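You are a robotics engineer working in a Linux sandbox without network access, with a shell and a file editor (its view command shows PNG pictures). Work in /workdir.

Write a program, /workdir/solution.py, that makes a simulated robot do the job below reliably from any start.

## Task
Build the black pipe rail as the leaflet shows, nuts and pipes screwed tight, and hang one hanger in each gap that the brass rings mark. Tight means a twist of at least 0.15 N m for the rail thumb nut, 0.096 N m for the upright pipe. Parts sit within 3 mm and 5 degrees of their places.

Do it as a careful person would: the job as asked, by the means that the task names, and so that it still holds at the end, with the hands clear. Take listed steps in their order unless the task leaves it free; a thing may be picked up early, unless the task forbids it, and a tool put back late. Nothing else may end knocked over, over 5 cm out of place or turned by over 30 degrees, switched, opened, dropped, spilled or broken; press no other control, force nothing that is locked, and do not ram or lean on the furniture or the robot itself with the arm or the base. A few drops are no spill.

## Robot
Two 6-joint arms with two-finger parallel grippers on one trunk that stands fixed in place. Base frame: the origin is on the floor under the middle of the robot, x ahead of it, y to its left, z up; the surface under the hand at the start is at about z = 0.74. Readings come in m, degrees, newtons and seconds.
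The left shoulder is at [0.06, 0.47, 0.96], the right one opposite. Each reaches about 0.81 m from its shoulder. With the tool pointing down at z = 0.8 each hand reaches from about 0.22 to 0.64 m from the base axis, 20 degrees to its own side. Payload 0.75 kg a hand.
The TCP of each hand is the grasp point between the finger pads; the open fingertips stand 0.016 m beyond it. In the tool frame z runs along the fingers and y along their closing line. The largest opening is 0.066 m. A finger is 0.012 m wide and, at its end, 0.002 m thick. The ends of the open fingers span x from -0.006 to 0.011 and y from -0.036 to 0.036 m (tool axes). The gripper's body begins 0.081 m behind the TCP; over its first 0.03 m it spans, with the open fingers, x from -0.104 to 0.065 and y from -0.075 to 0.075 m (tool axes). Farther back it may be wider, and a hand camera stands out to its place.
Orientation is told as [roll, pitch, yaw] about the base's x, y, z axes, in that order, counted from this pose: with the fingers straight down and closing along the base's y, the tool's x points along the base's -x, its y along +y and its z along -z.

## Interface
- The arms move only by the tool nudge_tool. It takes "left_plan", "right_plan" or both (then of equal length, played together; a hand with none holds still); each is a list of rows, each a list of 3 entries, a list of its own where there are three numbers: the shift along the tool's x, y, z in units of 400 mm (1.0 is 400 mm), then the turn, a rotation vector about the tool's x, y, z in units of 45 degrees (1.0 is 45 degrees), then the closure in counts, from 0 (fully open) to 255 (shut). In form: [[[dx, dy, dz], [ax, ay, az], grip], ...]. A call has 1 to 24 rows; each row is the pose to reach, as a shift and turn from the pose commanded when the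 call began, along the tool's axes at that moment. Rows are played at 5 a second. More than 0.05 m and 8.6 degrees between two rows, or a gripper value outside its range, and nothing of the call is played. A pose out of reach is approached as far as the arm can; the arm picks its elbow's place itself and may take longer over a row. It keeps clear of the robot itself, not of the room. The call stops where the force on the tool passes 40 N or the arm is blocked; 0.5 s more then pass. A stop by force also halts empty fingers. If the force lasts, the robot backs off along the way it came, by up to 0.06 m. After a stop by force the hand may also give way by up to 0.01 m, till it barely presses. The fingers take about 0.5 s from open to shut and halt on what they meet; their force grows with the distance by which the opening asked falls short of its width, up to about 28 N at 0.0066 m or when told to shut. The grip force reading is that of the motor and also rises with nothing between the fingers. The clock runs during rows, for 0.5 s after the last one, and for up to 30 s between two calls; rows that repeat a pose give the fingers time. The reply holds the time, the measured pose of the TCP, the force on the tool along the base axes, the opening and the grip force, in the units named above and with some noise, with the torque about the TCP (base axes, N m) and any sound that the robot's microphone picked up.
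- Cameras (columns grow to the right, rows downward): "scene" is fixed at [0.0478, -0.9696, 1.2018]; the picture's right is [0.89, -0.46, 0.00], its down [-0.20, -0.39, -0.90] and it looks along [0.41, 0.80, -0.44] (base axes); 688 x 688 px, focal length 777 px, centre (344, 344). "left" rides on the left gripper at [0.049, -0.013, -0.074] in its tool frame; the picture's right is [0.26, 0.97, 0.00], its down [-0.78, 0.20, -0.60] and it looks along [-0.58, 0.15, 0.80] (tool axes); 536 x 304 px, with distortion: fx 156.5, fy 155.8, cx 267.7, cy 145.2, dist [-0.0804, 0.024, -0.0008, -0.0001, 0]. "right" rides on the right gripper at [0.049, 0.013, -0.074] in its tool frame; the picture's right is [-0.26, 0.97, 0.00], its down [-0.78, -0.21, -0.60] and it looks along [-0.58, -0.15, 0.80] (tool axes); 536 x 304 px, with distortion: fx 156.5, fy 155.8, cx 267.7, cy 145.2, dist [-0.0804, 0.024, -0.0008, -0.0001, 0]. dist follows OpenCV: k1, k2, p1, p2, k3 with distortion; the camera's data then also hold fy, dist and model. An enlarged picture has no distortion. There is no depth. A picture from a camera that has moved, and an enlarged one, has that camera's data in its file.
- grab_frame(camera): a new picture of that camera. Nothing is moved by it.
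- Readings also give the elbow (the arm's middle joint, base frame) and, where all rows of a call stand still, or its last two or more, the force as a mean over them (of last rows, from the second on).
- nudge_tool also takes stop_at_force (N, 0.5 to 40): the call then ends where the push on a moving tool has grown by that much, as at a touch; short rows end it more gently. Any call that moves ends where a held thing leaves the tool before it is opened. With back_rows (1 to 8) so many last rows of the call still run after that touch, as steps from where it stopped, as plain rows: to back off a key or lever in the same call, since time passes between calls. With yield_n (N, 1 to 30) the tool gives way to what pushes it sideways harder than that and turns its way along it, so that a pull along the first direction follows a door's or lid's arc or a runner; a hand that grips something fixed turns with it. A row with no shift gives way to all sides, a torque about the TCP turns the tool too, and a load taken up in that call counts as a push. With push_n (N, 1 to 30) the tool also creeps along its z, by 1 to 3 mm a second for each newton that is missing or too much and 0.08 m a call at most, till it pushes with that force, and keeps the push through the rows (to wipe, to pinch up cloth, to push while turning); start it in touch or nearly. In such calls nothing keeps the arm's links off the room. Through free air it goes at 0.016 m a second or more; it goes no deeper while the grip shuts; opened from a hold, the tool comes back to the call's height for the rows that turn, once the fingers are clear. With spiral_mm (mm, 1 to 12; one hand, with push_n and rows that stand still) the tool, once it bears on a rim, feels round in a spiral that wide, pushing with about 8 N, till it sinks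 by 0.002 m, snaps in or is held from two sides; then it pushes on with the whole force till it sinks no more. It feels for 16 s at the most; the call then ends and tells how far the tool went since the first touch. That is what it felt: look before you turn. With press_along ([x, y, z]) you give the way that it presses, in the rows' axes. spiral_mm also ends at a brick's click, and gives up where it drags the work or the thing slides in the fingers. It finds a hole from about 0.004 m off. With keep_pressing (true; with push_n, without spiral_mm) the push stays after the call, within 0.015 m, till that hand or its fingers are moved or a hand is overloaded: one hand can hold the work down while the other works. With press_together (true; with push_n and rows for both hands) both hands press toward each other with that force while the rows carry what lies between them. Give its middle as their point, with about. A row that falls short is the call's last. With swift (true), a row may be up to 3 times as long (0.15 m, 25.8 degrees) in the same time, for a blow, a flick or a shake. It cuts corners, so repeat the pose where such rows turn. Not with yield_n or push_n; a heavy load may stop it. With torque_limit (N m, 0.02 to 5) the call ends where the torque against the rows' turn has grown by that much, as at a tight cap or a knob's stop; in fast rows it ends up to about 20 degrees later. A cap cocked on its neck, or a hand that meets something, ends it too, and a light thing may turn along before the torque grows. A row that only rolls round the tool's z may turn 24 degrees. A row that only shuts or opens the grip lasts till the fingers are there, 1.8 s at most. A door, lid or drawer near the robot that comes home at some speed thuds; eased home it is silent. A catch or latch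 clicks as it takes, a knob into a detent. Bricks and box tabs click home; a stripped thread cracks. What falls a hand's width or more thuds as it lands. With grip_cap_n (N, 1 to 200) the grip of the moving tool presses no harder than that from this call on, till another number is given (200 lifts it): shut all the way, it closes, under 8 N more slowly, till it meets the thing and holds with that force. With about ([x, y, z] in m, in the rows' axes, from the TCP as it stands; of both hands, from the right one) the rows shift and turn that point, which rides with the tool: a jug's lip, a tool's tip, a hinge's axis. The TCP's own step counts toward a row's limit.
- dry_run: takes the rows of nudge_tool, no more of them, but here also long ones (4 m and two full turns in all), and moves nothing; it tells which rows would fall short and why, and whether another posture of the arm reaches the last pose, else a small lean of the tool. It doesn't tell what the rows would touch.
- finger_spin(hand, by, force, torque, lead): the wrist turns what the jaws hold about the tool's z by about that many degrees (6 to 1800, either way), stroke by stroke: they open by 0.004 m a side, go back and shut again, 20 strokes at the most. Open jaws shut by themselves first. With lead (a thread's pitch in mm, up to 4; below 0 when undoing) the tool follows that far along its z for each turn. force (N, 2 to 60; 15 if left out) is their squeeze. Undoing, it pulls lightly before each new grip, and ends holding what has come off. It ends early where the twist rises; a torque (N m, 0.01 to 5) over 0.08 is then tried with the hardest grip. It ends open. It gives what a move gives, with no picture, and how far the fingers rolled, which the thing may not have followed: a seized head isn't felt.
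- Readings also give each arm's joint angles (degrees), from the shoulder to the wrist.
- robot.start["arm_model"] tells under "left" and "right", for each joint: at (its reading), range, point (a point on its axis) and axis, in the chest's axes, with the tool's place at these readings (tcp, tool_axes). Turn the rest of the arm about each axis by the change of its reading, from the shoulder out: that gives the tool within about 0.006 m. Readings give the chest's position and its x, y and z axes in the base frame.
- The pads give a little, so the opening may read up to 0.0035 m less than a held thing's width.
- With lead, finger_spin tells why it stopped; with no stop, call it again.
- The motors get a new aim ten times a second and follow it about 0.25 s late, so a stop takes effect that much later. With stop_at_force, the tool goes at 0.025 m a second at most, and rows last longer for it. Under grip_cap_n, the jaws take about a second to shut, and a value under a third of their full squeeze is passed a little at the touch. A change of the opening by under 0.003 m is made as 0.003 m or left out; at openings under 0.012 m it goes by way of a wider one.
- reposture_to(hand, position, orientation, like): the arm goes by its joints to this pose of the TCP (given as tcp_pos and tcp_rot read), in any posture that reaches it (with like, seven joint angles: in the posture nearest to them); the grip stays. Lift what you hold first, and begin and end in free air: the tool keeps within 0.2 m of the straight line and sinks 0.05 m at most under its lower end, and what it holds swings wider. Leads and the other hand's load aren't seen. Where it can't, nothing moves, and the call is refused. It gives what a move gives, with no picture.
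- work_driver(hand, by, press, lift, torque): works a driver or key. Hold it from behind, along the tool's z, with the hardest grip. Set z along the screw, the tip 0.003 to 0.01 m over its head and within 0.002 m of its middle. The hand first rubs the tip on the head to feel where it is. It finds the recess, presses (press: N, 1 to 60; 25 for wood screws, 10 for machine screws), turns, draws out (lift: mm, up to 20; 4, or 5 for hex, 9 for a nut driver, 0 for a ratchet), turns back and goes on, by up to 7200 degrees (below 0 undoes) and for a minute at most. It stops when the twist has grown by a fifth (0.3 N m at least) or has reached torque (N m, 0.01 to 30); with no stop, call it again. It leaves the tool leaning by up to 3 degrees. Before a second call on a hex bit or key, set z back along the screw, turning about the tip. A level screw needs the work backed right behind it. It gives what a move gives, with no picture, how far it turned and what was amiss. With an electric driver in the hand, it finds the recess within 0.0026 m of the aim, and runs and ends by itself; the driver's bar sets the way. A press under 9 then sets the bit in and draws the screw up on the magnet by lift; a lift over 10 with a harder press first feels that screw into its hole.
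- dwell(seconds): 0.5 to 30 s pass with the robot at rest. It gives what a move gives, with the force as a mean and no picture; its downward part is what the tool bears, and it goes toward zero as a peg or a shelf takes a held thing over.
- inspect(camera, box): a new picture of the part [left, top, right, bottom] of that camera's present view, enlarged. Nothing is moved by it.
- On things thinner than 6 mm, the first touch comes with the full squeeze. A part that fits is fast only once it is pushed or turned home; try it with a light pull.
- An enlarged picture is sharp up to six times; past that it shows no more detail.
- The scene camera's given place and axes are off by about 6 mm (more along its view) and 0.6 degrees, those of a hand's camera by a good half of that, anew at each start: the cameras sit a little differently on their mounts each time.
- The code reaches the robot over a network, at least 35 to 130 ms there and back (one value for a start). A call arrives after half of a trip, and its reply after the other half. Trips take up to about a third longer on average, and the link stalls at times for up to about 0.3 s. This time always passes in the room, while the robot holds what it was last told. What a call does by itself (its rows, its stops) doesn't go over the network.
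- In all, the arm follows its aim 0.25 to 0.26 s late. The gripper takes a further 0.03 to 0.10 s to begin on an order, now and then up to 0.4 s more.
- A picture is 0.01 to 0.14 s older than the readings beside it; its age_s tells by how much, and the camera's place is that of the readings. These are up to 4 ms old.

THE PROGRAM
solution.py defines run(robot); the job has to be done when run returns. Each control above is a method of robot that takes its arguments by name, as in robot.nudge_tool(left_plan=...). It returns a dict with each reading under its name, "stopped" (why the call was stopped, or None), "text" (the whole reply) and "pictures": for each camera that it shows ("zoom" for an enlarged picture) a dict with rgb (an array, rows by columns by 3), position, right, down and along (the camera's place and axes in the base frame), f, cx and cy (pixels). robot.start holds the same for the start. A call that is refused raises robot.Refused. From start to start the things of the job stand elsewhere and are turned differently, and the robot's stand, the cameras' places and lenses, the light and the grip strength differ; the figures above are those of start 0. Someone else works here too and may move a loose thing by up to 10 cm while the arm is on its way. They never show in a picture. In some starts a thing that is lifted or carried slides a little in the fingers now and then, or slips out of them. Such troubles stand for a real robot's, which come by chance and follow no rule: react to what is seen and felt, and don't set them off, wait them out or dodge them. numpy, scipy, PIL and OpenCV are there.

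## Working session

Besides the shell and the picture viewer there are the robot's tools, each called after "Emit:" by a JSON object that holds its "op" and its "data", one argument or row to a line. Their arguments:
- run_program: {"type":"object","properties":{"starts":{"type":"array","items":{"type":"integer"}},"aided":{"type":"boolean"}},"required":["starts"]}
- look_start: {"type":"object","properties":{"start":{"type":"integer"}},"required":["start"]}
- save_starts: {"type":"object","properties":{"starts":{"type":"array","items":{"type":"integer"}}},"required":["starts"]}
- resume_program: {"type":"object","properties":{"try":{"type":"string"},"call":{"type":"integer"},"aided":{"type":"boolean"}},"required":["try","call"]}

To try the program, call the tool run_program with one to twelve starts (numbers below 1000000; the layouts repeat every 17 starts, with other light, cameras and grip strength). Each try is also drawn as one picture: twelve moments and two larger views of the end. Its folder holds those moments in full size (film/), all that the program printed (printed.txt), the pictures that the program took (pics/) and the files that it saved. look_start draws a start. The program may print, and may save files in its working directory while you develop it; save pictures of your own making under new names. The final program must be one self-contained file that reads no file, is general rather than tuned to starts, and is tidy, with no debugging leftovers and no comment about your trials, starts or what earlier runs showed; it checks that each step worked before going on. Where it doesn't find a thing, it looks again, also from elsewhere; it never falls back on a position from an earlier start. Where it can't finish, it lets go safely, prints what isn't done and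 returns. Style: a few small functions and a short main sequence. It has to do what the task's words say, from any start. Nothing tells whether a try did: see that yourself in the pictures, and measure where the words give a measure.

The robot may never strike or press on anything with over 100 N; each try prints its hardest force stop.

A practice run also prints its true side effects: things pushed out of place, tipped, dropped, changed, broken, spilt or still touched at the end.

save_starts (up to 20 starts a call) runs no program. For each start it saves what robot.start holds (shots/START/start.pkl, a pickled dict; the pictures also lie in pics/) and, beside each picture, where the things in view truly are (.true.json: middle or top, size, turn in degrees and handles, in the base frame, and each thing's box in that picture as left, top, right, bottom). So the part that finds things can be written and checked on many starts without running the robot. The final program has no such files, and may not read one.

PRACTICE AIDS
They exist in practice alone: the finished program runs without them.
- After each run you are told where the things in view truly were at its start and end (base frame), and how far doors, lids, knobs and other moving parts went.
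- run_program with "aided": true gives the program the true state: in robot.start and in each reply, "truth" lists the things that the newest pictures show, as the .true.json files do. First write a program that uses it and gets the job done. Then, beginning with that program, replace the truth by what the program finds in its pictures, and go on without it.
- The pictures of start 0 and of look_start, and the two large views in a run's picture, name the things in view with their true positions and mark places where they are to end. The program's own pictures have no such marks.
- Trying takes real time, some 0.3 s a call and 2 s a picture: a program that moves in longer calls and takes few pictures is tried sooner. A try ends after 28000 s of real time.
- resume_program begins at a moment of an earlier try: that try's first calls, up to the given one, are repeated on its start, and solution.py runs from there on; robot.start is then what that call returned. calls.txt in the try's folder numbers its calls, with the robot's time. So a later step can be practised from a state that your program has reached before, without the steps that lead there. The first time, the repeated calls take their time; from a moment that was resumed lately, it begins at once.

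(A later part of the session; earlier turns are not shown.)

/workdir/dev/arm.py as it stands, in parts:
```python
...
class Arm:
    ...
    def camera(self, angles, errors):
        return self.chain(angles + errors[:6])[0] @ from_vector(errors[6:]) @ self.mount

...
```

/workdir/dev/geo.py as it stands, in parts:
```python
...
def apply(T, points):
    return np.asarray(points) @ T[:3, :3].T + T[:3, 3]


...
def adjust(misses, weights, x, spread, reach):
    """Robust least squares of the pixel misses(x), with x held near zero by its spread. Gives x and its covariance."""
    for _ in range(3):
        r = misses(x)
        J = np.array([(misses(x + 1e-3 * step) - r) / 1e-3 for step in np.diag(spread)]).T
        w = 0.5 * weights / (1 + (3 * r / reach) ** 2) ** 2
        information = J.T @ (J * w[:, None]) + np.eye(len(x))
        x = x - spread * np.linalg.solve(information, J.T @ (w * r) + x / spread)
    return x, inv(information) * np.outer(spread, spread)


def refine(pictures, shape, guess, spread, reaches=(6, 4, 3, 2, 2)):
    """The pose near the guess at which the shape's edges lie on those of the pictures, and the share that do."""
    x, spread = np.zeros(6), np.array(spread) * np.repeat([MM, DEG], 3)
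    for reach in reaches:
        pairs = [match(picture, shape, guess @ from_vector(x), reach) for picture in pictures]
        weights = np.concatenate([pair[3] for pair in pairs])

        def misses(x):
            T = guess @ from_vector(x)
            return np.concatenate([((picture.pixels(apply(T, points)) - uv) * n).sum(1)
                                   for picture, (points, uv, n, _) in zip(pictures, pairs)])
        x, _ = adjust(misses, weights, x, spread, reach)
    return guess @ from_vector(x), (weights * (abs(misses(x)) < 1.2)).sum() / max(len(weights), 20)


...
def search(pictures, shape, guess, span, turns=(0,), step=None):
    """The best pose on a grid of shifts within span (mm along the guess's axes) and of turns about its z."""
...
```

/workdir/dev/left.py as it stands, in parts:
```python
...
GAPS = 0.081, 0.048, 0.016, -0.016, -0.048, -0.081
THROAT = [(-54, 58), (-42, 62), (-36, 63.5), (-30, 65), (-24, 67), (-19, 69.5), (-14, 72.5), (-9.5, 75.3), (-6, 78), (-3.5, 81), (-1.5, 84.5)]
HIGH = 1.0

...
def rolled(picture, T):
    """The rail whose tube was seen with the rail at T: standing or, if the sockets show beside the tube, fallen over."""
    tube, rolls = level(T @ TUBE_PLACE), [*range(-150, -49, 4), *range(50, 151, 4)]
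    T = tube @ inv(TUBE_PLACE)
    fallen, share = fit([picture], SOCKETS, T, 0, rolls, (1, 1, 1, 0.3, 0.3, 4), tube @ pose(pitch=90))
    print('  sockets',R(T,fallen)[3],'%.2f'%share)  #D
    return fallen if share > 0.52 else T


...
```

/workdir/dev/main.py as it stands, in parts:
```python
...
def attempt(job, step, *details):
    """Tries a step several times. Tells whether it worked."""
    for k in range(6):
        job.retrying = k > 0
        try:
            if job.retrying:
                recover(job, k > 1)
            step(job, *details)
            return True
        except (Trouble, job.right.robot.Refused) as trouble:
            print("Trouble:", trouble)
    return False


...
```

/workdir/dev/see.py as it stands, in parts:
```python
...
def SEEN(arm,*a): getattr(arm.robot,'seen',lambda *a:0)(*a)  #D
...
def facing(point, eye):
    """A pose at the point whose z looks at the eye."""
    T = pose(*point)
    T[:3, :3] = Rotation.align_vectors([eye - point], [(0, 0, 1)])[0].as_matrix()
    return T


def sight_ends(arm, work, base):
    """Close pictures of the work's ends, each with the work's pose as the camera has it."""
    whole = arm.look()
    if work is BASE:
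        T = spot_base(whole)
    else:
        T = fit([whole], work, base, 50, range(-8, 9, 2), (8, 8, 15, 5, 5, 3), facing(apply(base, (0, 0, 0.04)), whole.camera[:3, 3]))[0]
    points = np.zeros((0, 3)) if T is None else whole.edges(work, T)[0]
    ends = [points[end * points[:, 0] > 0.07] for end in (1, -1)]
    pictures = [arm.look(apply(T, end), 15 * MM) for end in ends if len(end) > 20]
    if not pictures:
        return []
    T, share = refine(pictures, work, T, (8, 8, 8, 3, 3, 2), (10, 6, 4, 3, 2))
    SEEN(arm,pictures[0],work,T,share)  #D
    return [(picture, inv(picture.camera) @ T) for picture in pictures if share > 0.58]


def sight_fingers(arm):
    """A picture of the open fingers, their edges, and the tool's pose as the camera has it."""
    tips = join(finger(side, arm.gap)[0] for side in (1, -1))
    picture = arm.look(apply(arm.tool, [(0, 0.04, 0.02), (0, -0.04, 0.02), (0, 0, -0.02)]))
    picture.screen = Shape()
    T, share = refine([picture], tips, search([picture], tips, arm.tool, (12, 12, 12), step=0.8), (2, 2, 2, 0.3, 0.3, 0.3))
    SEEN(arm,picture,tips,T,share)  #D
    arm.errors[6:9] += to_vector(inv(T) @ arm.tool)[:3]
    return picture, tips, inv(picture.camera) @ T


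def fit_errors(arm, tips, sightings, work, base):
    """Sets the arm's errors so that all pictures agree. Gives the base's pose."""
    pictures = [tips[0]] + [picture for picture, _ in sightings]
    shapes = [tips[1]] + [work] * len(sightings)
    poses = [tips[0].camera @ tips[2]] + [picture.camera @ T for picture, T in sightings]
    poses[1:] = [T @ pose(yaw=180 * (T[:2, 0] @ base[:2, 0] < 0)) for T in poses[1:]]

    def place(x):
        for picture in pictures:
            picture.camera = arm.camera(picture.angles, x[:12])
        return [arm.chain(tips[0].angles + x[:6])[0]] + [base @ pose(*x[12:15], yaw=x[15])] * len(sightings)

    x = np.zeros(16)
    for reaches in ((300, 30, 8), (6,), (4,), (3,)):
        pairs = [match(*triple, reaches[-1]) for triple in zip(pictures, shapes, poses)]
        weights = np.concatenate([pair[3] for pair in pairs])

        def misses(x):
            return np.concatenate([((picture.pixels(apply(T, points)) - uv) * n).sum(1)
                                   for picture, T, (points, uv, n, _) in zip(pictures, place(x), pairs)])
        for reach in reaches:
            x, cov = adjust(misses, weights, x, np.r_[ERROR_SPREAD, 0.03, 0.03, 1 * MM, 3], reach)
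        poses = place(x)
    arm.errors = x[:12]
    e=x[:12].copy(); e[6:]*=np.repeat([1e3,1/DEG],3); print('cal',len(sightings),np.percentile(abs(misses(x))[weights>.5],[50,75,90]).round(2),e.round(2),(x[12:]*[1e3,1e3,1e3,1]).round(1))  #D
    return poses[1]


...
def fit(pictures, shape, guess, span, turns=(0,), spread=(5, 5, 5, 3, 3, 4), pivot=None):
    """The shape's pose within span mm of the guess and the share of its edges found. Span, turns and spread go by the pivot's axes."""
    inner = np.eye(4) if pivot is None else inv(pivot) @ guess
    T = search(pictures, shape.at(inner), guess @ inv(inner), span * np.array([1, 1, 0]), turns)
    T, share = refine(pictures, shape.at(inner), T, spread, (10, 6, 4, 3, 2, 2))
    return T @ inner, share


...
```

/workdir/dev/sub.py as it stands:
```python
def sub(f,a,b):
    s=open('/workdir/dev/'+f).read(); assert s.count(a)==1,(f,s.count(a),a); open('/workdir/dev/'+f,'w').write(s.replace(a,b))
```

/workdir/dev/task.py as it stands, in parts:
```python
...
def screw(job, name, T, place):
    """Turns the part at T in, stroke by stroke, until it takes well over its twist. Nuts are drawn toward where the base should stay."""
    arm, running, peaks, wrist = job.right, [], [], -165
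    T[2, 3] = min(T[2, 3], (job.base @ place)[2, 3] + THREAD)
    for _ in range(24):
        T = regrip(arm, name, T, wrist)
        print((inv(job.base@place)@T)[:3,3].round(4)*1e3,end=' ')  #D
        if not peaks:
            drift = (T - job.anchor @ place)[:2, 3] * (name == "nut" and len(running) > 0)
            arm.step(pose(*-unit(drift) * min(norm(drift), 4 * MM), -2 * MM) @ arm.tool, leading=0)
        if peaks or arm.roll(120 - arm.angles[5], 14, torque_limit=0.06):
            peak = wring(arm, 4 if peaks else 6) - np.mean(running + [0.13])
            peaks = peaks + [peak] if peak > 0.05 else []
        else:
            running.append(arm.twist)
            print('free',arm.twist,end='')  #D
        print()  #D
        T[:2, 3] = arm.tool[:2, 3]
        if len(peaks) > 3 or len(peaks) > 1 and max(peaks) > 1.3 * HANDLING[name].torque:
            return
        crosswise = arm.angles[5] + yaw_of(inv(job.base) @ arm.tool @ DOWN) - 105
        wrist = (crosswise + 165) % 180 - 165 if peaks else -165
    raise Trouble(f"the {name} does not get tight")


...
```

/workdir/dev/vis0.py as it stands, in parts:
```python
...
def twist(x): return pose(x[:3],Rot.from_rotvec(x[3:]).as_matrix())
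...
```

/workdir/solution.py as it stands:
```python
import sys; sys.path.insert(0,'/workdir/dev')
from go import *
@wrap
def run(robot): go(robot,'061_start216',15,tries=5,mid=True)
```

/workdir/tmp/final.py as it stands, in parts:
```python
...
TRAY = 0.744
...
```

```bash
cd /workdir/runs; sed -n '1,24p' 063_start216/out.txt | cut -c1-170; grep -c TROUBLE 063_start216/out.txt; cd ../dev; cat build.py; python build.py /workdir/solution.py; wc /workdir/solution.py; python - <<'E'
import ast,re,collections
src=open('/workdir/solution.py').read(); t=ast.parse(src)
names=collections.Counter(re.findall(r'[A-Za-z_]\w*',src))
defs=[n.name for n in ast.walk(t) if isinstance(n,(ast.FunctionDef,ast.ClassDef))]
for n in t.body:
    if isinstance(n,ast.Assign):
        defs+=[x.id for tg in n.targets for x in ast.walk(tg) if isinstance(x,ast.Name)]
    if isinstance(n,(ast.Import,ast.ImportFrom)): defs+=[a.asname or a.name for a in n.names]
print('unused',[d for d in defs if names[d]<2])
print('dups',[d for d,c in collections.Counter(defs).items() if c>1])
for f in ast.walk(t):
    if isinstance(f,ast.FunctionDef):
        st={x.id for x in ast.walk(f) if isinstance(x,ast.Name) and isinstance(x.ctx,ast.Store)}|{a.arg for a in f.args.args}
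        ld={x.id for x in ast.walk(f) if isinstance(x,ast.Name) and isinstance(x.ctx,ast.Load)}
        if st-ld-{'_','self'}: print(f.name,st-ld-{'_','self'})
print('long',[(i+1,len(l)) for i,l in enumerate(src.split('\n')) if len(l)>135])
print('biggest',sorted([(f.end_lineno-f.lineno+1,f.name) for f in ast.walk(t) if isinstance(f,ast.FunctionDef)])[-6:])
E
grep -n "print\|#" /workdir/solution.py | grep -v "# ----" | cut -c1-170; head -16 /workdir/solution.py
```

```text
>> 15 the top rail
  watch [ 0.8  0.2  0.1  0.   0.  -0. ] 0.66
rail sits [ 2.5 -2.7 -0.4 -0.4  0.1 -0. ] 0.07
rail [418.1 -26.3 743.8] 14.9 0.10
rail [703.2 293.  743.2] 0.1 0.15
rail [417.2 217.  731.9] -4.8 0.53
  sockets -129.1 0.58
  near [-0.2 -2.5  0.6  0.1 -0.   0. ] 0.55
 1.0,1.1 0.7,0.4 1.4,0.4 0.6,1.2 0.9,1.2  lifted 0.0164 [ 5.1 -0.2 -8.9]
  watch [-0.1 -0.2  0.4  0.   0.   0.1] 0.58
  watched [-0.9  0.7  0.3  0.2  0.4 -0.3] 0.67 at [ -0.2   0.6 176.    1.    0.1  -0.4]
  watched [ 0.8 -0.2  0.1  0.2 -0.3 -0. ] 0.69 at [  1.2   0.2 159.8   0.5  -0.2   0. ]
  lower 16.0 left -0.8 owed 1.8 dF 1.8 [0.4 0.8 0.5]
  watched [-0.1  0.6 -0.2  1.7 -0.4 -0.1] 0.78 at [ -0.6   1.  142.9   2.1   0.1  -0.1]
  watch [-0.4  0.5 -0.3  0.   0.  -0.1] 0.54
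rail sits [-0.6  0.2 -0.3  0.2 -0.  -0. ] 0.79
== 15: call 2367 t=3065 cpu=8 22:08
>> 16 a hanger
row [362.4 130.2 744.7] 0.83 [0.06 0.22 0.42 0.7  0.69 0.83]
  side [ 1.3 -0.7 -1.1 -0.2 -0.4 -0.3] 0.69
  side [ 1.2 -0.4  0.2 -0.4  0.   0.2] 0.65
 0.3,0.2 0.4,0.2 0.3,1.0 0.7,0.3 0.3,0.8  lifted 0.0043 [ 4.2 -2.3 -7.2]
  watch [-0.3 -0.3  0.  -0.   0.  -0.1] 0.75
  lean 0 0.0
0
"""build.py [OUT]: joins the modules into one file without the debug lines"""
import re,sys
HEAD='''"""Builds the pipe rail of the leaflet and hangs six hangers on it.

The parts are found by their colours and measured by fitting their edges to the hand cameras' pictures.
The right hand slides the base within its reach and builds up to the brace; the left hand adds the rail and the hangers.
"""
'''
out=[]
for f in 'geo parts arm see drag task left main'.split():
    L=[l for l in open('/workdir/dev/%s.py'%f).read().split('\n') if not l.endswith('#D') and not re.match(r'from \w+ import \*',l)]
    out.append('\n'.join(L).strip('\n'))
s=HEAD+'\n\n\n'.join(out)+'\n'
s=re.sub(r'\n{4,}','\n\n\n',s)
open(sys.argv[1] if len(sys.argv)>1 else '/workdir/tmp/final.py','w').write(s); print(len(s.split('\n')),'lines')
1888 lines
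 1887 12285 89481 /workdir/solution.py
unused ['__add__']
dups ['__init__', 'misses']
sight_fingers {'share'}
fit_errors {'cov'}
brace_holds {'arm'}
long [(755, 137), (1485, 137), (1550, 142)]
biggest [(20, 'screw'), (22, 'in_hand'), (22, 'reach_for'), (23, 'fit_part'), (25, 'fit_errors'), (25, 'plan_slide')]
343:PLAY = np.array([0.27, 0.72, 0.5, 0.14, 0.17, 0.36])   # degrees that a joint's aim leads it by, for its friction
344:SAG = np.array([0, 0.115, 0.1, 0, 0, 0])               # degrees a joint gives for each N m of the arm's weight
379:    # kinematics
445:    # readings
484:    # motion
643:# A look is a patch of colour and the parts that it may be, each with the way that it rests and the turns to try.
644:# A part counts as found with the least share of its edges, if it comes out no further than play off the floor.
1015:# How a part is held: the fingertips' height on it and their offset, its width, the opening, and the hand's turns.
1016:# How it goes in: its turns, its holes, the heights over its place of the rim and of letting go, and the twist that it needs.
1853:            print("Trouble:", trouble)
1886:        print("The hands are not clear:", trouble)
1887:    print("Not done: " + ", ".join(step[0] for step in steps) if steps else "Done.")
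"""Builds the pipe rail of the leaflet and hangs six hangers on it.

The parts are found by their colours and measured by fitting their edges to the hand cameras' pictures.
The right hand slides the base within its reach and builds up to the brace; the left hand adds the rail and the hangers.
"""
from collections import Counter, namedtuple

import cv2
import numpy as np
from numpy.linalg import inv, norm
from scipy.spatial import ConvexHull
from scipy.spatial.distance import cdist
from scipy.spatial.transform import Rotation

MM = 0.001
DEG = np.pi / 180
```

```bash
cd /workdir/dev; cat > /tmp/e6.py <<'E'
from sub import sub
sub('left.py','''    """The rail whose tube was seen with the rail at T: standing or, if the sockets show beside the tube, fallen over."""''',
'''    """The rail whose tube was seen with the rail at T: standing or, if the tube lies low or the sockets show, fallen over."""''')
sub('left.py','return fallen if share > 0.52 else T','return fallen if share > 0.52 or tube[2, 3] < TRAY + 0.021 else T')
sub('geo.py','''with x held near zero by its spread. Gives x and its covariance."""''','''with x held near zero by its spread."""''')
sub('geo.py','''    return x, inv(information) * np.outer(spread, spread)''','''    return x''')
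sub('geo.py','x, _ = adjust(','x = adjust(')
sub('see.py','x, cov = adjust(','x = adjust(')
sub('see.py','''    T, share = refine([picture], tips, search([picture], tips, arm.tool, (12, 12, 12), step=0.8), (2, 2, 2, 0.3, 0.3, 0.3))
    SEEN(arm,picture,tips,T,share)  #D''','''    T, _ = refine([picture], tips, search([picture], tips, arm.tool, (12, 12, 12), step=0.8), (2, 2, 2, 0.3, 0.3, 0.3))
    SEEN(arm,picture,tips,T,_)  #D''')
sub('see.py','''        T = fit([whole], work, base, 50, range(-8, 9, 2), (8, 8, 15, 5, 5, 3), facing(apply(base, (0, 0, 0.04)), whole.camera[:3, 3]))[0]''',
'''        pivot = facing(apply(base, (0, 0, 0.04)), whole.camera[:3, 3])
        T, _ = fit([whole], work, base, 50, range(-8, 9, 2), (8, 8, 15, 5, 5, 3), pivot)''')
sub('task.py','''    """Turns the part at T in, stroke by stroke, until it takes well over its twist. Nuts are drawn toward where the base should stay."""''',
'''    """Turns the part at T in, stroke by stroke, until it takes well over its twist. Nuts are drawn back to hold the base in place."""''')
sub('left.py','''THROAT = [(-54, 58), (-42, 62), (-36, 63.5), (-30, 65), (-24, 67), (-19, 69.5), (-14, 72.5), (-9.5, 75.3), (-6, 78), (-3.5, 81), (-1.5, 84.5)]''',
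'''THROAT = [(-54, 58), (-42, 62), (-36, 63.5), (-30, 65), (-24, 67), (-19, 69.5),
          (-14, 72.5), (-9.5, 75.3), (-6, 78), (-3.5, 81), (-1.5, 84.5)]''')
sub('main.py','''        except (Trouble, job.right.robot.Refused) as trouble:''','''        except (Trouble, job.right.robot.Refused, ValueError, cv2.error) as trouble:''')
E
PYTHONPATH=.:$PYTHONPATH python /tmp/e6.py; grep -n "adjust(" *.py | cut -c1-140; python build.py /workdir/solution.py; cd /workdir; python -c "import solution; print(len(solution.STEPS))"; grep -n "SEEN\|[^_A-Za-z]R(" solution.py; cp solution.py old/final_c13a.py
```

```text
cal4.py:13:    x,cov=adjust(misses,w,np.zeros(6),np.array([50,50,50,20,20,20])/U,2)
d2.py:24:        x,cov=adjust(misses,np.concatenate([p[-1] for p in prs]),x,sp,reach)
dbg.py:37:        x,cov=adjust(misses,np.concatenate([p[-1] for p in pairs]),x,sp,reach)
geo.py:224:def adjust(misses, weights, x, spread, reach):
geo.py:246:        x = adjust(misses, weights, x, spread, reach)
see.py:196:            x = adjust(misses, weights, x, np.r_[ERROR_SPREAD, 0.03, 0.03, 1 * MM, 3], reach)
see_old.py:171:            x, cov = adjust(misses, weights, x, np.r_[ERROR_SPREAD, 0.03, 0.03, 1 * MM, 3], reach)
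1890 lines
23
```

Emit:
{"op": "run_program", "data": {
  "starts": [224,225,226,227,228,229,230,231,232,233,234,235]
}}

```text
start 224: the program ran to its end; ended at 2604 s after 2054 calls; force stops 0; side effects: none; picture: runs/064_start224/film.png
truly, at the start (base frame, m): oak base middle [0.441, -0.083, 0.761], turned 89.0 degrees; pipe flange middle [0.412, -0.354, 0.752], turned -90.0 degrees; brass collar middle [0.523, -0.354, 0.754], turned -125.0 degrees; pipe flange middle [0.412, -0.446, 0.752], turned -90.0 degrees; brass collar middle [0.529, -0.458, 0.754], turned 172.0 degrees; oak brace middle [0.461, -0.518, 0.763], turned 0.0 degrees; top rail middle [0.476, 0.327, 0.765], turned 1.0 degrees; small hanger middle [0.353, 0.207, 0.796], turned 1.0 degrees; small hanger middle [0.387, 0.208, 0.796], turned 1.0 degrees; small hanger middle [0.421, 0.208, 0.796], turned 1.0 degrees; small hanger middle [0.455, 0.209, 0.796], turned 1.0 degrees; small hanger middle [0.489, 0.209, 0.796], turned 1.0 degrees; small hanger middle [0.523, 0.21, 0.796], turned 1.0 degrees; rail thumb nut middle [0.324, -0.217, 0.75], turned -26.0 degrees; rail thumb nut middle [0.335, -0.378, 0.754], turned -90.0 degrees; upright pipe middle [0.575, -0.354, 0.819], turned -90.0 degrees
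truly, at the end (base frame, m): oak base middle [0.432, -0.213, 0.761], turned -175.0 degrees; pipe flange middle [0.556, -0.202, 0.77], turned -175.0 degrees; brass collar middle [0.556, -0.201, 0.789], turned -117.0 degrees; pipe flange middle [0.307, -0.224, 0.77], turned -175.0 degrees; brass collar middle [0.307, -0.224, 0.789], turned -122.0 degrees; oak brace middle [0.43, -0.212, 0.804], turned 5.0 degrees; top rail middle [0.478, 0.327, 0.765], turned 1.0 degrees; small hanger middle [0.354, 0.207, 0.796], turned 1.0 degrees; small hanger middle [0.388, 0.207, 0.796], turned 1.0 degrees; small hanger middle [0.422, 0.208, 0.796], turned 1.0 degrees; small hanger middle [0.456, 0.208, 0.796], turned 1.0 degrees; small hanger middle [0.49, 0.209, 0.796], turned 1.0 degrees; small hanger middle [0.524, 0.209, 0.796], turned 1.0 degrees; rail thumb nut middle [0.554, -0.174, 0.777], turned 32.0 degrees; rail thumb nut middle [0.305, -0.196, 0.777], turned -17.0 degrees; upright pipe middle [0.556, -0.202, 0.842], turned -68.0 degrees
Trouble: the flange is no longer where it was
Trouble: the left hand does not reach [ 0.449 -0.203  0.971]
Trouble: the left hand does not reach [ 0.449 -0.203  0.971]
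Trouble: the left hand does not reach [ 0.451 -0.203  0.971]
Trouble: the left hand does not reach [ 0.45  -0.203  0.971]
Trouble: the left hand does not reach [ 0.451 -0.202  0.972]
Trouble: the left hand does not reach [ 0.451 -0.202  0.972]
Not done: the top rail, a hanger, a hanger, a hanger, a hanger, a hanger, a hanger, the last check of the top rail

start 225: the program ran to its end; ended at 2813 s after 2142 calls; force stops 0; side effects: none; picture: runs/064_start225/film.png
truly, at the start (base frame, m): oak base middle [0.476, -0.099, 0.761], turned -98.0 degrees; pipe flange middle [0.372, -0.35, 0.752], turned -90.0 degrees; brass collar middle [0.489, -0.36, 0.754], turned 63.0 degrees; pipe flange middle [0.372, -0.442, 0.752], turned -90.0 degrees; brass collar middle [0.437, -0.38, 0.754], turned -10.0 degrees; oak brace middle [0.42, -0.514, 0.763], turned 0.0 degrees; top rail middle [0.43, 0.327, 0.765], turned -2.0 degrees; small hanger middle [0.301, 0.214, 0.796], turned -2.0 degrees; small hanger middle [0.335, 0.213, 0.796], turned -2.0 degrees; small hanger middle [0.369, 0.212, 0.796], turned -2.0 degrees; small hanger middle [0.403, 0.21, 0.796], turned -2.0 degrees; small hanger middle [0.437, 0.209, 0.796], turned -2.0 degrees; small hanger middle [0.471, 0.208, 0.796], turned -2.0 degrees; rail thumb nut middle [0.295, -0.331, 0.754], turned -90.0 degrees; rail thumb nut middle [0.295, -0.374, 0.754], turned -90.0 degrees; upright pipe middle [0.535, -0.35, 0.819], turned -90.0 degrees
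truly, at the end (base frame, m): oak base middle [0.423, -0.122, 0.761], turned -164.0 degrees; pipe flange middle [0.543, -0.088, 0.77], turned -164.0 degrees; brass collar middle [0.543, -0.088, 0.789], turned 62.0 degrees; pipe flange middle [0.302, -0.157, 0.77], turned -164.0 degrees; brass collar middle [0.302, -0.156, 0.789], turned 82.0 degrees; oak brace middle [0.423, -0.121, 0.804], turned 16.0 degrees; top rail middle [0.422, -0.123, 0.924], turned 16.0 degrees; small hanger middle [0.499, -0.102, 0.894], turned 16.0 degrees; small hanger middle [0.469, -0.11, 0.894], turned 16.0 degrees; small hanger middle [0.439, -0.119, 0.894], turned 16.0 degrees; small hanger middle [0.407, -0.128, 0.894], turned 16.0 degrees; small hanger middle [0.377, -0.136, 0.894], turned 15.0 degrees; small hanger middle [0.347, -0.144, 0.894], turned 15.0 degrees; rail thumb nut middle [0.551, -0.115, 0.777], turned -67.0 degrees; rail thumb nut middle [0.295, -0.129, 0.777], turned 155.0 degrees; upright pipe middle [0.543, -0.088, 0.842], turned -58.0 degrees
Done.

start 226: the program ran to its end; ended at 2295 s after 1843 calls; force stops 0; side effects: none; picture: runs/064_start226/film.png
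truly, at the start (base frame, m): oak base middle [0.413, -0.065, 0.761], turned -13.0 degrees; pipe flange middle [0.381, -0.354, 0.752], turned -93.0 degrees; brass collar middle [0.458, -0.352, 0.754], turned -175.0 degrees; pipe flange middle [0.376, -0.446, 0.752], turned -93.0 degrees; brass collar middle [0.464, -0.45, 0.754], turned -93.0 degrees; oak brace middle [0.421, -0.52, 0.763], turned -3.0 degrees; top rail middle [0.42, 0.36, 0.763], turned 16.0 degrees; small hanger middle [0.299, 0.188, 0.796], turned 3.0 degrees; small hanger middle [0.333, 0.19, 0.796], turned 3.0 degrees; small hanger middle [0.367, 0.192, 0.796], turned 3.0 degrees; small hanger middle [0.401, 0.193, 0.796], turned 3.0 degrees; small hanger middle [0.435, 0.195, 0.796], turned 3.0 degrees; small hanger middle [0.469, 0.197, 0.796], turned 3.0 degrees; rail thumb nut middle [0.286, -0.323, 0.754], turned -65.0 degrees; rail thumb nut middle [0.303, -0.374, 0.754], turned -93.0 degrees; upright pipe middle [0.544, -0.362, 0.819], turned -93.0 degrees
truly, at the end (base frame, m): oak base middle [0.419, -0.115, 0.761], turned 14.0 degrees; pipe flange middle [0.541, -0.086, 0.77], turned -166.0 degrees; brass collar middle [0.542, -0.086, 0.789], turned -161.0 degrees; pipe flange middle [0.298, -0.145, 0.77], turned -166.0 degrees; brass collar middle [0.297, -0.146, 0.789], turned 10.0 degrees; oak brace middle [0.42, -0.115, 0.804], turned 14.0 degrees; top rail middle [0.419, -0.117, 0.924], turned 14.0 degrees; small hanger middle [0.496, -0.099, 0.894], turned 14.0 degrees; small hanger middle [0.466, -0.106, 0.894], turned 14.0 degrees; small hanger middle [0.434, -0.114, 0.894], turned 14.0 degrees; small hanger middle [0.402, -0.122, 0.894], turned 14.0 degrees; small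 hanger middle [0.374, -0.128, 0.894], turned 13.0 degrees; small hanger middle [0.342, -0.136, 0.894], turned 13.0 degrees; rail thumb nut middle [0.534, -0.059, 0.777], turned -29.0 degrees; rail thumb nut middle [0.547, -0.113, 0.777], turned -73.0 degrees; upright pipe middle [0.541, -0.086, 0.842], turned -62.0 degrees
Done.

start 227: the program ran to its end; ended at 5251 s after 4475 calls; force stops 0; side effects: none; picture: runs/064_start227/film.png
truly, at the start (base frame, m): oak base middle [0.483, -0.152, 0.761], turned 69.0 degrees; pipe flange middle [0.41, -0.404, 0.752], turned -89.0 degrees; brass collar middle [0.528, -0.439, 0.754], turned -88.0 degrees; pipe flange middle [0.412, -0.496, 0.752], turned -89.0 degrees; brass collar middle [0.5, -0.494, 0.754], turned -89.0 degrees; oak brace middle [0.462, -0.567, 0.763], turned 1.0 degrees; top rail middle [0.478, 0.266, 0.765], turned -1.0 degrees; small hanger middle [0.35, 0.151, 0.796], turned -1.0 degrees; small hanger middle [0.384, 0.15, 0.796], turned -1.0 degrees; small hanger middle [0.418, 0.149, 0.796], turned -1.0 degrees; small hanger middle [0.452, 0.148, 0.796], turned -1.0 degrees; small hanger middle [0.486, 0.147, 0.796], turned -1.0 degrees; small hanger middle [0.52, 0.147, 0.796], turned -1.0 degrees; rail thumb nut middle [0.333, -0.387, 0.754], turned -89.0 degrees; rail thumb nut middle [0.334, -0.43, 0.754], turned -89.0 degrees; upright pipe middle [0.573, -0.401, 0.819], turned -89.0 degrees
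truly, at the end (base frame, m): oak base middle [0.452, -0.11, 0.761], turned 24.0 degrees; pipe flange middle [0.566, -0.06, 0.77], turned -156.0 degrees; brass collar middle [0.566, -0.059, 0.789], turned -22.0 degrees; pipe flange middle [0.337, -0.162, 0.77], turned 24.0 degrees; brass collar middle [0.337, -0.161, 0.789], turned 9.0 degrees; oak brace middle [0.45, -0.111, 0.804], turned 24.0 degrees; top rail middle [0.451, -0.112, 0.924], turned 24.0 degrees; small hanger middle [0.524, -0.08, 0.894], turned 24.0 degrees; small hanger middle [0.494, -0.093, 0.894], turned 25.0 degrees; small hanger middle [0.465, -0.107, 0.894], turned 24.0 degrees; small hanger middle [0.436, -0.12, 0.894], turned 24.0 degrees; small hanger middle [0.406, -0.133, 0.894], turned 24.0 degrees; small hanger middle [0.378, -0.146, 0.894], turned 24.0 degrees; rail thumb nut middle [0.555, -0.034, 0.777], turned -57.0 degrees; rail thumb nut middle [0.349, -0.187, 0.777], turned 71.0 degrees; upright pipe middle [0.566, -0.06, 0.842], turned -49.0 degrees
Trouble: the nut is not where it was left
Trouble: stopped in row 5 (right hand): the held thing left the tool
Trouble: the nut is not where it was left
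Trouble: the nut is not where it was left
Trouble: stopped in row 15 (right hand): the held thing left the tool
Trouble: the part has left the hand
Trouble: stopped in row 6 (right hand): the held thing left the tool
Done.

start 228: the program ran to its end; ended at 1475 s after 1410 calls; force stops 4, the hardest at 48 N; side effects: none; picture: runs/064_start228/film.png
truly, at the start (base frame, m): oak base middle [0.53, -0.1, 0.761], turned -69.0 degrees; pipe flange middle [0.436, -0.353, 0.752], turned -91.0 degrees; brass collar middle [0.37, -0.238, 0.75], turned -109.0 degrees; pipe flange middle [0.433, -0.445, 0.752], turned -91.0 degrees; brass collar middle [0.549, -0.412, 0.754], turned -149.0 degrees; oak brace middle [0.479, -0.518, 0.763], turned -1.0 degrees; top rail middle [0.474, 0.315, 0.765], turned 1.0 degrees; small hanger middle [0.351, 0.195, 0.796], turned 1.0 degrees; small hanger middle [0.385, 0.196, 0.796], turned 1.0 degrees; small hanger middle [0.419, 0.196, 0.796], turned 1.0 degrees; small hanger middle [0.453, 0.197, 0.796], turned 1.0 degrees; small hanger middle [0.487, 0.198, 0.796], turned 1.0 degrees; small hanger middle [0.521, 0.198, 0.796], turned 1.0 degrees; rail thumb nut middle [0.325, -0.219, 0.75], turned 61.0 degrees; rail thumb nut middle [0.358, -0.375, 0.754], turned -91.0 degrees; upright pipe middle [0.598, -0.357, 0.819], turned -91.0 degrees
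truly, at the end (base frame, m): oak base middle [0.481, -0.173, 0.761], turned -17.0 degrees; pipe flange middle [0.435, -0.351, 0.752], turned -92.0 degrees; brass collar middle [0.475, -0.195, 0.772], turned 49.0 degrees; pipe flange middle [0.432, -0.443, 0.752], turned -92.0 degrees; brass collar middle [0.548, -0.411, 0.754], turned -149.0 degrees; oak brace middle [0.478, -0.517, 0.763], turned -2.0 degrees; top rail middle [0.474, 0.315, 0.765], turned 1.0 degrees; small hanger middle [0.351, 0.195, 0.796], turned 1.0 degrees; small hanger middle [0.385, 0.196, 0.796], turned 1.0 degrees; small hanger middle [0.419, 0.196, 0.796], turned 1.0 degrees; small hanger middle [0.453, 0.197, 0.796], turned 1.0 degrees; small hanger middle [0.487, 0.198, 0.796], turned 1.0 degrees; small hanger middle [0.521, 0.198, 0.796], turned 1.0 degrees; rail thumb nut middle [0.304, -0.236, 0.752], turned 117.0 degrees; rail thumb nut middle [0.357, -0.374, 0.754], turned -92.0 degrees; upright pipe middle [0.598, -0.357, 0.819], turned -91.0 degrees
Trouble: stopped in row 5 (right hand): the held thing left the tool
Trouble: stopped in row 5 (right hand): the force on the tool passed its limit at 40 N (the readings are from after the stop)
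Trouble: stopped in row 5 (right hand): the force on the tool passed its limit at 40 N (the readings are from after the stop)
Trouble: the right hand is held up
Trouble: stopped in row 5 (right hand): the force on the tool passed its limit at 48 N (the readings are from after the stop)
Trouble: stopped in row 5 (right hand): the force on the tool passed its limit at 43 N (the readings are from after the stop)
Not done: sliding the base within the right hand's reach, a flange, a flange, a thumb nut, a thumb nut, a thumb nut, a thumb nut, a pipe, a pipe, a collar, a collar, the brace, sliding the base within the left hand's reach, finding the base with the left camera, the top rail, a hanger, a hanger, a hanger, a hanger, a hanger, a hanger, the last check of the top rail

start 229: the program ran to its end; ended at 4864 s after 4252 calls; force stops 0; side effects: none; picture: runs/064_start229/film.png
truly, at the start (base frame, m): oak base middle [0.409, -0.084, 0.761], turned 9.0 degrees; pipe flange middle [0.364, -0.406, 0.752], turned -90.0 degrees; brass collar middle [0.505, -0.335, 0.75], turned -36.0 degrees; pipe flange middle [0.365, -0.498, 0.752], turned -90.0 degrees; brass collar middle [0.449, -0.471, 0.754], turned -34.0 degrees; oak brace middle [0.413, -0.57, 0.763], turned 0.0 degrees; top rail middle [0.399, 0.326, 0.763], turned 23.0 degrees; small hanger middle [0.292, 0.145, 0.796], turned -4.0 degrees; small hanger middle [0.326, 0.143, 0.796], turned -4.0 degrees; small hanger middle [0.36, 0.14, 0.796], turned -4.0 degrees; small hanger middle [0.394, 0.138, 0.796], turned -4.0 degrees; small hanger middle [0.428, 0.136, 0.796], turned -4.0 degrees; small hanger middle [0.462, 0.133, 0.796], turned -4.0 degrees; rail thumb nut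 middle [0.287, -0.388, 0.754], turned -90.0 degrees; rail thumb nut middle [0.287, -0.431, 0.754], turned -90.0 degrees; upright pipe middle [0.527, -0.405, 0.819], turned -90.0 degrees
truly, at the end (base frame, m): oak base middle [0.491, -0.237, 0.761], turned 3.0 degrees; pipe flange middle [0.616, -0.23, 0.77], turned -178.0 degrees; brass collar middle [0.505, -0.335, 0.75], turned -36.0 degrees; pipe flange middle [0.366, -0.245, 0.77], turned -177.0 degrees; brass collar middle [0.456, -0.47, 0.754], turned -34.0 degrees; oak brace middle [0.419, -0.569, 0.763], turned 0.0 degrees; top rail middle [0.399, 0.326, 0.763], turned 23.0 degrees; small hanger middle [0.292, 0.145, 0.796], turned -4.0 degrees; small hanger middle [0.326, 0.143, 0.796], turned -4.0 degrees; small hanger middle [0.36, 0.14, 0.796], turned -4.0 degrees; small hanger middle [0.394, 0.138, 0.796], turned -4.0 degrees; small hanger middle [0.428, 0.136, 0.796], turned -4.0 degrees; small hanger middle [0.462, 0.133, 0.796], turned -4.0 degrees; rail thumb nut middle [0.494, -0.27, 0.774], turned 0.0 degrees; rail thumb nut middle [0.334, -0.39, 0.755], turned -76.0 degrees; upright pipe middle [0.535, -0.405, 0.819], turned -88.0 degrees
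Trouble: the flange is no longer where it was
Trouble: the nut does not get tight
Trouble: the nut is not where it was left
Trouble: the right hand does not reach [ 0.526 -0.22   0.806]
Trouble: stopped in row 4 (right hand): the held thing left the tool
Trouble: the right hand does not reach [ 0.527 -0.221  0.807]
Trouble: the nut is not where it was left
Trouble: the right hand does not reach [ 0.24  -0.146  0.78 ]
Trouble: the right hand does not reach [ 0.338 -0.152  0.786]
Trouble: the nut is not where it was left
Trouble: the right hand is held up
Trouble: no standing nut is to be seen
Not done: a thumb nut, a thumb nut, a pipe, a pipe, a collar, a collar, the brace, sliding the base within the left hand's reach, finding the base with the left camera, the top rail, a hanger, a hanger, a hanger, a hanger, a hanger, a hanger, the last check of the top rail

start 230: the program ran to its end; ended at 2544 s after 2024 calls; force stops 0; side effects: none; picture: runs/064_start230/film.png
truly, at the start (base frame, m): oak base middle [0.378, -0.07, 0.761], turned 26.0 degrees; pipe flange middle [0.326, -0.347, 0.752], turned -89.0 degrees; brass collar middle [0.416, -0.395, 0.754], turned 81.0 degrees; pipe flange middle [0.328, -0.439, 0.752], turned -89.0 degrees; brass collar middle [0.448, -0.321, 0.754], turned -53.0 degrees; oak brace middle [0.377, -0.51, 0.763], turned 1.0 degrees; top rail middle [0.37, 0.313, 0.765], turned 0.0 degrees; small hanger middle [0.245, 0.195, 0.796], turned 0.0 degrees; small hanger middle [0.279, 0.195, 0.796], turned 0.0 degrees; small hanger middle [0.313, 0.195, 0.796], turned 0.0 degrees; small hanger middle [0.347, 0.195, 0.796], turned 0.0 degrees; small hanger middle [0.381, 0.195, 0.796], turned 0.0 degrees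; small hanger middle [0.415, 0.195, 0.796], turned 0.0 degrees; rail thumb nut middle [0.223, -0.252, 0.75], turned -121.0 degrees; rail thumb nut middle [0.231, -0.344, 0.754], turned -100.0 degrees; upright pipe middle [0.489, -0.344, 0.819], turned -89.0 degrees
truly, at the end (base frame, m): oak base middle [0.392, -0.113, 0.761], turned 12.0 degrees; pipe flange middle [0.514, -0.087, 0.77], turned -168.0 degrees; brass collar middle [0.269, -0.139, 0.789], turned 169.0 degrees; pipe flange middle [0.269, -0.139, 0.77], turned -168.0 degrees; brass collar middle [0.513, -0.086, 0.789], turned -36.0 degrees; oak brace middle [0.39, -0.112, 0.804], turned 12.0 degrees; top rail middle [0.391, -0.114, 0.924], turned 12.0 degrees; small hanger middle [0.469, -0.098, 0.894], turned 12.0 degrees; small hanger middle [0.439, -0.104, 0.894], turned 12.0 degrees; small hanger middle [0.408, -0.111, 0.894], turned 12.0 degrees; small hanger middle [0.376, -0.118, 0.894], turned 12.0 degrees; small hanger middle [0.344, -0.124, 0.894], turned 12.0 degrees; small hanger middle [0.313, -0.131, 0.894], turned 12.0 degrees; rail thumb nut middle [0.52, -0.114, 0.777], turned 157.0 degrees; upright pipe middle [0.514, -0.087, 0.842], turned -60.0 degrees; rail thumb nut middle [0.264, -0.112, 0.777], turned -83.0 degrees
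Trouble: the flange is no longer where it was
Done.

start 231: the program ran to its end; ended at 2371 s after 1950 calls; force stops 0; side effects: none; picture: runs/064_start231/film.png
truly, at the start (base frame, m): oak base middle [0.416, -0.201, 0.761], turned -179.0 degrees; pipe flange middle [0.372, -0.45, 0.752], turned -90.0 degrees; brass collar middle [0.495, -0.448, 0.754], turned -176.0 degrees; pipe flange middle [0.372, -0.542, 0.752], turned -90.0 degrees; brass collar middle [0.472, -0.5, 0.754], turned 42.0 degrees; oak brace middle [0.42, -0.614, 0.763], turned 0.0 degrees; top rail middle [0.414, 0.225, 0.765], turned 3.0 degrees; small hanger middle [0.296, 0.101, 0.796], turned 3.0 degrees; small hanger middle [0.33, 0.103, 0.796], turned 3.0 degrees; small hanger middle [0.364, 0.104, 0.796], turned 3.0 degrees; small hanger middle [0.398, 0.106, 0.796], turned 3.0 degrees; small hanger middle [0.432, 0.108, 0.796], turned 3.0 degrees; small hanger middle [0.465, 0.11, 0.796], turned 3.0 degrees; rail thumb nut middle [0.295, -0.381, 0.75], turned -72.0 degrees; rail thumb nut middle [0.297, -0.331, 0.75], turned 135.0 degrees; upright pipe middle [0.535, -0.45, 0.819], turned -90.0 degrees
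truly, at the end (base frame, m): oak base middle [0.41, -0.114, 0.761], turned -164.0 degrees; pipe flange middle [0.529, -0.08, 0.77], turned -164.0 degrees; brass collar middle [0.529, -0.08, 0.789], turned -177.0 degrees; pipe flange middle [0.29, -0.148, 0.77], turned 16.0 degrees; brass collar middle [0.29, -0.147, 0.789], turned 118.0 degrees; oak brace middle [0.41, -0.113, 0.804], turned 16.0 degrees; top rail middle [0.41, -0.115, 0.924], turned 16.0 degrees; small hanger middle [0.489, -0.094, 0.894], turned 16.0 degrees; small hanger middle [0.455, -0.103, 0.894], turned 16.0 degrees; small hanger middle [0.426, -0.111, 0.894], turned 16.0 degrees; small hanger middle [0.395, -0.119, 0.894], turned 16.0 degrees; small hanger middle [0.365, -0.128, 0.894], turned 16.0 degrees; small hanger middle [0.333, -0.138, 0.894], turned 16.0 degrees; rail thumb nut middle [0.537, -0.107, 0.777], turned 12.0 degrees; rail thumb nut middle [0.522, -0.053, 0.777], turned 10.0 degrees; upright pipe middle [0.529, -0.08, 0.842], turned -43.0 degrees
Done.

start 232: the program ran to its end; ended at 2856 s after 2119 calls; force stops 0; side effects: none; picture: runs/064_start232/film.png
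truly, at the start (base frame, m): oak base middle [0.391, -0.106, 0.761], turned -84.0 degrees; pipe flange middle [0.327, -0.355, 0.752], turned -92.0 degrees; brass collar middle [0.267, -0.281, 0.75], turned 89.0 degrees; pipe flange middle [0.323, -0.447, 0.752], turned -92.0 degrees; brass collar middle [0.42, -0.423, 0.754], turned -82.0 degrees; oak brace middle [0.368, -0.521, 0.763], turned -2.0 degrees; top rail middle [0.365, 0.314, 0.765], turned 3.0 degrees; small hanger middle [0.246, 0.19, 0.796], turned 3.0 degrees; small hanger middle [0.279, 0.192, 0.796], turned 3.0 degrees; small hanger middle [0.313, 0.194, 0.796], turned 3.0 degrees; small hanger middle [0.347, 0.195, 0.796], turned 3.0 degrees; small hanger middle [0.381, 0.197, 0.796], turned 3.0 degrees; small hanger middle [0.415, 0.199, 0.796], turned 3.0 degrees; rail thumb nut middle [0.251, -0.333, 0.754], turned -92.0 degrees; rail thumb nut middle [0.249, -0.376, 0.754], turned -92.0 degrees; upright pipe middle [0.49, -0.362, 0.819], turned -92.0 degrees
truly, at the end (base frame, m): oak base middle [0.391, -0.125, 0.761], turned 12.0 degrees; pipe flange middle [0.513, -0.098, 0.77], turned -167.0 degrees; brass collar middle [0.513, -0.098, 0.789], turned -169.0 degrees; pipe flange middle [0.269, -0.15, 0.77], turned -168.0 degrees; brass collar middle [0.27, -0.15, 0.789], turned -11.0 degrees; oak brace middle [0.392, -0.123, 0.804], turned 12.0 degrees; top rail middle [0.391, -0.125, 0.924], turned 12.0 degrees; small hanger middle [0.468, -0.109, 0.894], turned 12.0 degrees; small hanger middle [0.436, -0.116, 0.894], turned 12.0 degrees; small hanger middle [0.407, -0.122, 0.894], turned 12.0 degrees; small hanger middle [0.374, -0.129, 0.894], turned 12.0 degrees; small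 hanger middle [0.345, -0.135, 0.894], turned 12.0 degrees; small hanger middle [0.312, -0.142, 0.894], turned 12.0 degrees; rail thumb nut middle [0.519, -0.126, 0.777], turned -44.0 degrees; rail thumb nut middle [0.263, -0.123, 0.777], turned -160.0 degrees; upright pipe middle [0.513, -0.098, 0.842], turned -63.0 degrees
Done.

start 233: the program ran to its end; ended at 2541 s after 2061 calls; force stops 0; side effects: none; picture: runs/064_start233/film.png
truly, at the start (base frame, m): oak base middle [0.419, -0.165, 0.761], turned -175.0 degrees; pipe flange middle [0.372, -0.4, 0.752], turned -90.0 degrees; brass collar middle [0.495, -0.496, 0.754], turned 138.0 degrees; pipe flange middle [0.372, -0.492, 0.752], turned -90.0 degrees; brass collar middle [0.468, -0.449, 0.754], turned -67.0 degrees; oak brace middle [0.42, -0.564, 0.763], turned 0.0 degrees; top rail middle [0.42, 0.263, 0.765], turned 0.0 degrees; small hanger middle [0.295, 0.145, 0.796], turned 0.0 degrees; small hanger middle [0.329, 0.145, 0.796], turned 0.0 degrees; small hanger middle [0.363, 0.145, 0.796], turned 0.0 degrees; small hanger middle [0.397, 0.145, 0.796], turned 0.0 degrees; small hanger middle [0.431, 0.145, 0.796], turned 0.0 degrees; small hanger middle [0.465, 0.145, 0.796], turned 0.0 degrees; rail thumb nut middle [0.295, -0.381, 0.754], turned -90.0 degrees; rail thumb nut middle [0.276, -0.293, 0.75], turned 172.0 degrees; upright pipe middle [0.535, -0.4, 0.819], turned -90.0 degrees
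truly, at the end (base frame, m): oak base middle [0.422, -0.117, 0.761], turned -171.0 degrees; pipe flange middle [0.545, -0.096, 0.77], turned -171.0 degrees; brass collar middle [0.297, -0.138, 0.789], turned -135.0 degrees; pipe flange middle [0.298, -0.138, 0.77], turned 9.0 degrees; brass collar middle [0.546, -0.096, 0.789], turned -23.0 degrees; oak brace middle [0.422, -0.116, 0.804], turned 9.0 degrees; top rail middle [0.422, -0.118, 0.924], turned 10.0 degrees; small hanger middle [0.501, -0.105, 0.894], turned 10.0 degrees; small hanger middle [0.47, -0.11, 0.894], turned 10.0 degrees; small hanger middle [0.44, -0.115, 0.894], turned 10.0 degrees; small hanger middle [0.407, -0.121, 0.894], turned 10.0 degrees; small hanger middle [0.375, -0.126, 0.894], turned 9.0 degrees; small hanger middle [0.342, -0.132, 0.894], turned 9.0 degrees; rail thumb nut middle [0.549, -0.125, 0.777], turned -27.0 degrees; rail thumb nut middle [0.54, -0.069, 0.777], turned 27.0 degrees; upright pipe middle [0.545, -0.096, 0.842], turned -64.0 degrees
Trouble: stopped in row 5 (right hand): the held thing left the tool
Trouble: stopped in row 5 (right hand): the held thing left the tool
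Trouble: stopped in row 1 (right hand): the held thing left the tool
Done.

start 234: the program ran to its end; ended at 2597 s after 2107 calls; force stops 0; side effects: none; picture: runs/064_start234/film.png
truly, at the start (base frame, m): oak base middle [0.406, -0.104, 0.761], turned -83.0 degrees; pipe flange middle [0.339, -0.354, 0.752], turned -90.0 degrees; brass collar middle [0.448, -0.352, 0.754], turned 39.0 degrees; pipe flange middle [0.338, -0.446, 0.752], turned -90.0 degrees; brass collar middle [0.413, -0.424, 0.754], turned 111.0 degrees; oak brace middle [0.386, -0.518, 0.763], turned 0.0 degrees; top rail middle [0.38, 0.319, 0.765], turned -2.0 degrees; small hanger middle [0.251, 0.206, 0.796], turned -2.0 degrees; small hanger middle [0.284, 0.204, 0.796], turned -2.0 degrees; small hanger middle [0.318, 0.203, 0.796], turned -2.0 degrees; small hanger middle [0.352, 0.202, 0.796], turned -2.0 degrees; small hanger middle [0.386, 0.201, 0.796], turned -2.0 degrees; small hanger middle [0.42, 0.2, 0.796], turned -2.0 degrees; rail thumb nut middle [0.262, -0.334, 0.754], turned -90.0 degrees; rail thumb nut middle [0.256, -0.288, 0.75], turned -163.0 degrees; upright pipe middle [0.502, -0.355, 0.819], turned -90.0 degrees
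truly, at the end (base frame, m): oak base middle [0.422, -0.114, 0.761], turned 12.0 degrees; pipe flange middle [0.544, -0.089, 0.77], turned -168.0 degrees; brass collar middle [0.544, -0.088, 0.789], turned 37.0 degrees; pipe flange middle [0.3, -0.14, 0.77], turned -168.0 degrees; brass collar middle [0.3, -0.141, 0.789], turned -146.0 degrees; oak brace middle [0.422, -0.114, 0.804], turned 12.0 degrees; top rail middle [0.422, -0.115, 0.924], turned 12.0 degrees; small hanger middle [0.499, -0.099, 0.894], turned 12.0 degrees; small hanger middle [0.468, -0.106, 0.894], turned 12.0 degrees; small hanger middle [0.437, -0.112, 0.894], turned 12.0 degrees; small hanger middle [0.408, -0.119, 0.894], turned 12.0 degrees; small hanger middle [0.375, -0.126, 0.894], turned 12.0 degrees; small hanger middle [0.343, -0.132, 0.894], turned 12.0 degrees; rail thumb nut middle [0.55, -0.115, 0.777], turned -85.0 degrees; rail thumb nut middle [0.538, -0.06, 0.777], turned -152.0 degrees; upright pipe middle [0.544, -0.089, 0.842], turned -58.0 degrees
Trouble: the flange is no longer where it was
Done.

start 235: the program ran to its end; ended at 2739 s after 2023 calls; force stops 0; side effects: none; picture: runs/064_start235/film.png
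truly, at the start (base frame, m): oak base middle [0.478, -0.091, 0.761], turned -84.0 degrees; pipe flange middle [0.381, -0.345, 0.752], turned -88.0 degrees; brass collar middle [0.489, -0.351, 0.754], turned -5.0 degrees; pipe flange middle [0.384, -0.437, 0.752], turned -88.0 degrees; brass collar middle [0.457, -0.42, 0.754], turned 114.0 degrees; oak brace middle [0.435, -0.507, 0.763], turned 2.0 degrees; top rail middle [0.435, 0.319, 0.765], turned 0.0 degrees; small hanger middle [0.311, 0.2, 0.796], turned 0.0 degrees; small hanger middle [0.345, 0.2, 0.796], turned 0.0 degrees; small hanger middle [0.379, 0.2, 0.796], turned 0.0 degrees; small hanger middle [0.413, 0.201, 0.796], turned 0.0 degrees; small hanger middle [0.447, 0.201, 0.796], turned 0.0 degrees; small hanger middle [0.481, 0.201, 0.796], turned 0.0 degrees; rail thumb nut middle [0.304, -0.328, 0.754], turned -88.0 degrees; rail thumb nut middle [0.271, -0.218, 0.75], turned -76.0 degrees; upright pipe middle [0.544, -0.339, 0.819], turned -88.0 degrees
truly, at the end (base frame, m): oak base middle [0.404, -0.12, 0.761], turned 16.0 degrees; pipe flange middle [0.524, -0.086, 0.77], turned -164.0 degrees; brass collar middle [0.523, -0.086, 0.789], turned 27.0 degrees; pipe flange middle [0.283, -0.154, 0.77], turned -165.0 degrees; brass collar middle [0.283, -0.155, 0.789], turned -155.0 degrees; oak brace middle [0.404, -0.119, 0.804], turned 16.0 degrees; top rail middle [0.403, -0.121, 0.924], turned 16.0 degrees; small hanger middle [0.326, -0.143, 0.894], turned 16.0 degrees; small hanger middle [0.48, -0.1, 0.894], turned 16.0 degrees; small hanger middle [0.449, -0.109, 0.894], turned 16.0 degrees; small hanger middle [0.418, -0.118, 0.894], turned 16.0 degrees; small hanger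 middle [0.389, -0.126, 0.894], turned 16.0 degrees; small hanger middle [0.357, -0.135, 0.894], turned 16.0 degrees; rail thumb nut middle [0.532, -0.113, 0.777], turned -22.0 degrees; rail thumb nut middle [0.517, -0.059, 0.777], turned -7.0 degrees; upright pipe middle [0.524, -0.086, 0.842], turned -57.0 degrees
Trouble: the hanger is no longer where it was
Done.
```

```bash
cd /workdir/runs; ls 064_start224 064_start224/film; head -3 064_start224/calls.txt; ls 064_start224/pics | tail -3; cat 064_start224/pics/$(ls 064_start224/pics | grep json | tail -1) | head -c 600
```

```text
064_start224:
calls.txt
film
film.png
pics
printed.txt
solution.py

064_start224/film:
00_0s.png
01_68s.png
02_114s.png
03_238s.png
04_469s.png
05_642s.png
06_883s.png
07_1090s.png
08_1501s.png
09_2048s.png
10_2272s.png
11_2604s.png
1 2.4 s nudge_tool
2 4.2 s nudge_tool
3 5.4 s dwell
989_zoom.png
994_zoom.json
994_zoom.png
{"position": [0.3427, -0.1555, 0.9017], "right": [0.365, -0.9308, 0.0167], "down": [-0.755, -0.2855, 0.5902], "along": [-0.5447, -0.2281, -0.807], "f": 786.1, "cx": 261.2, "cy": 292.1, "age_s": 0.034}
```

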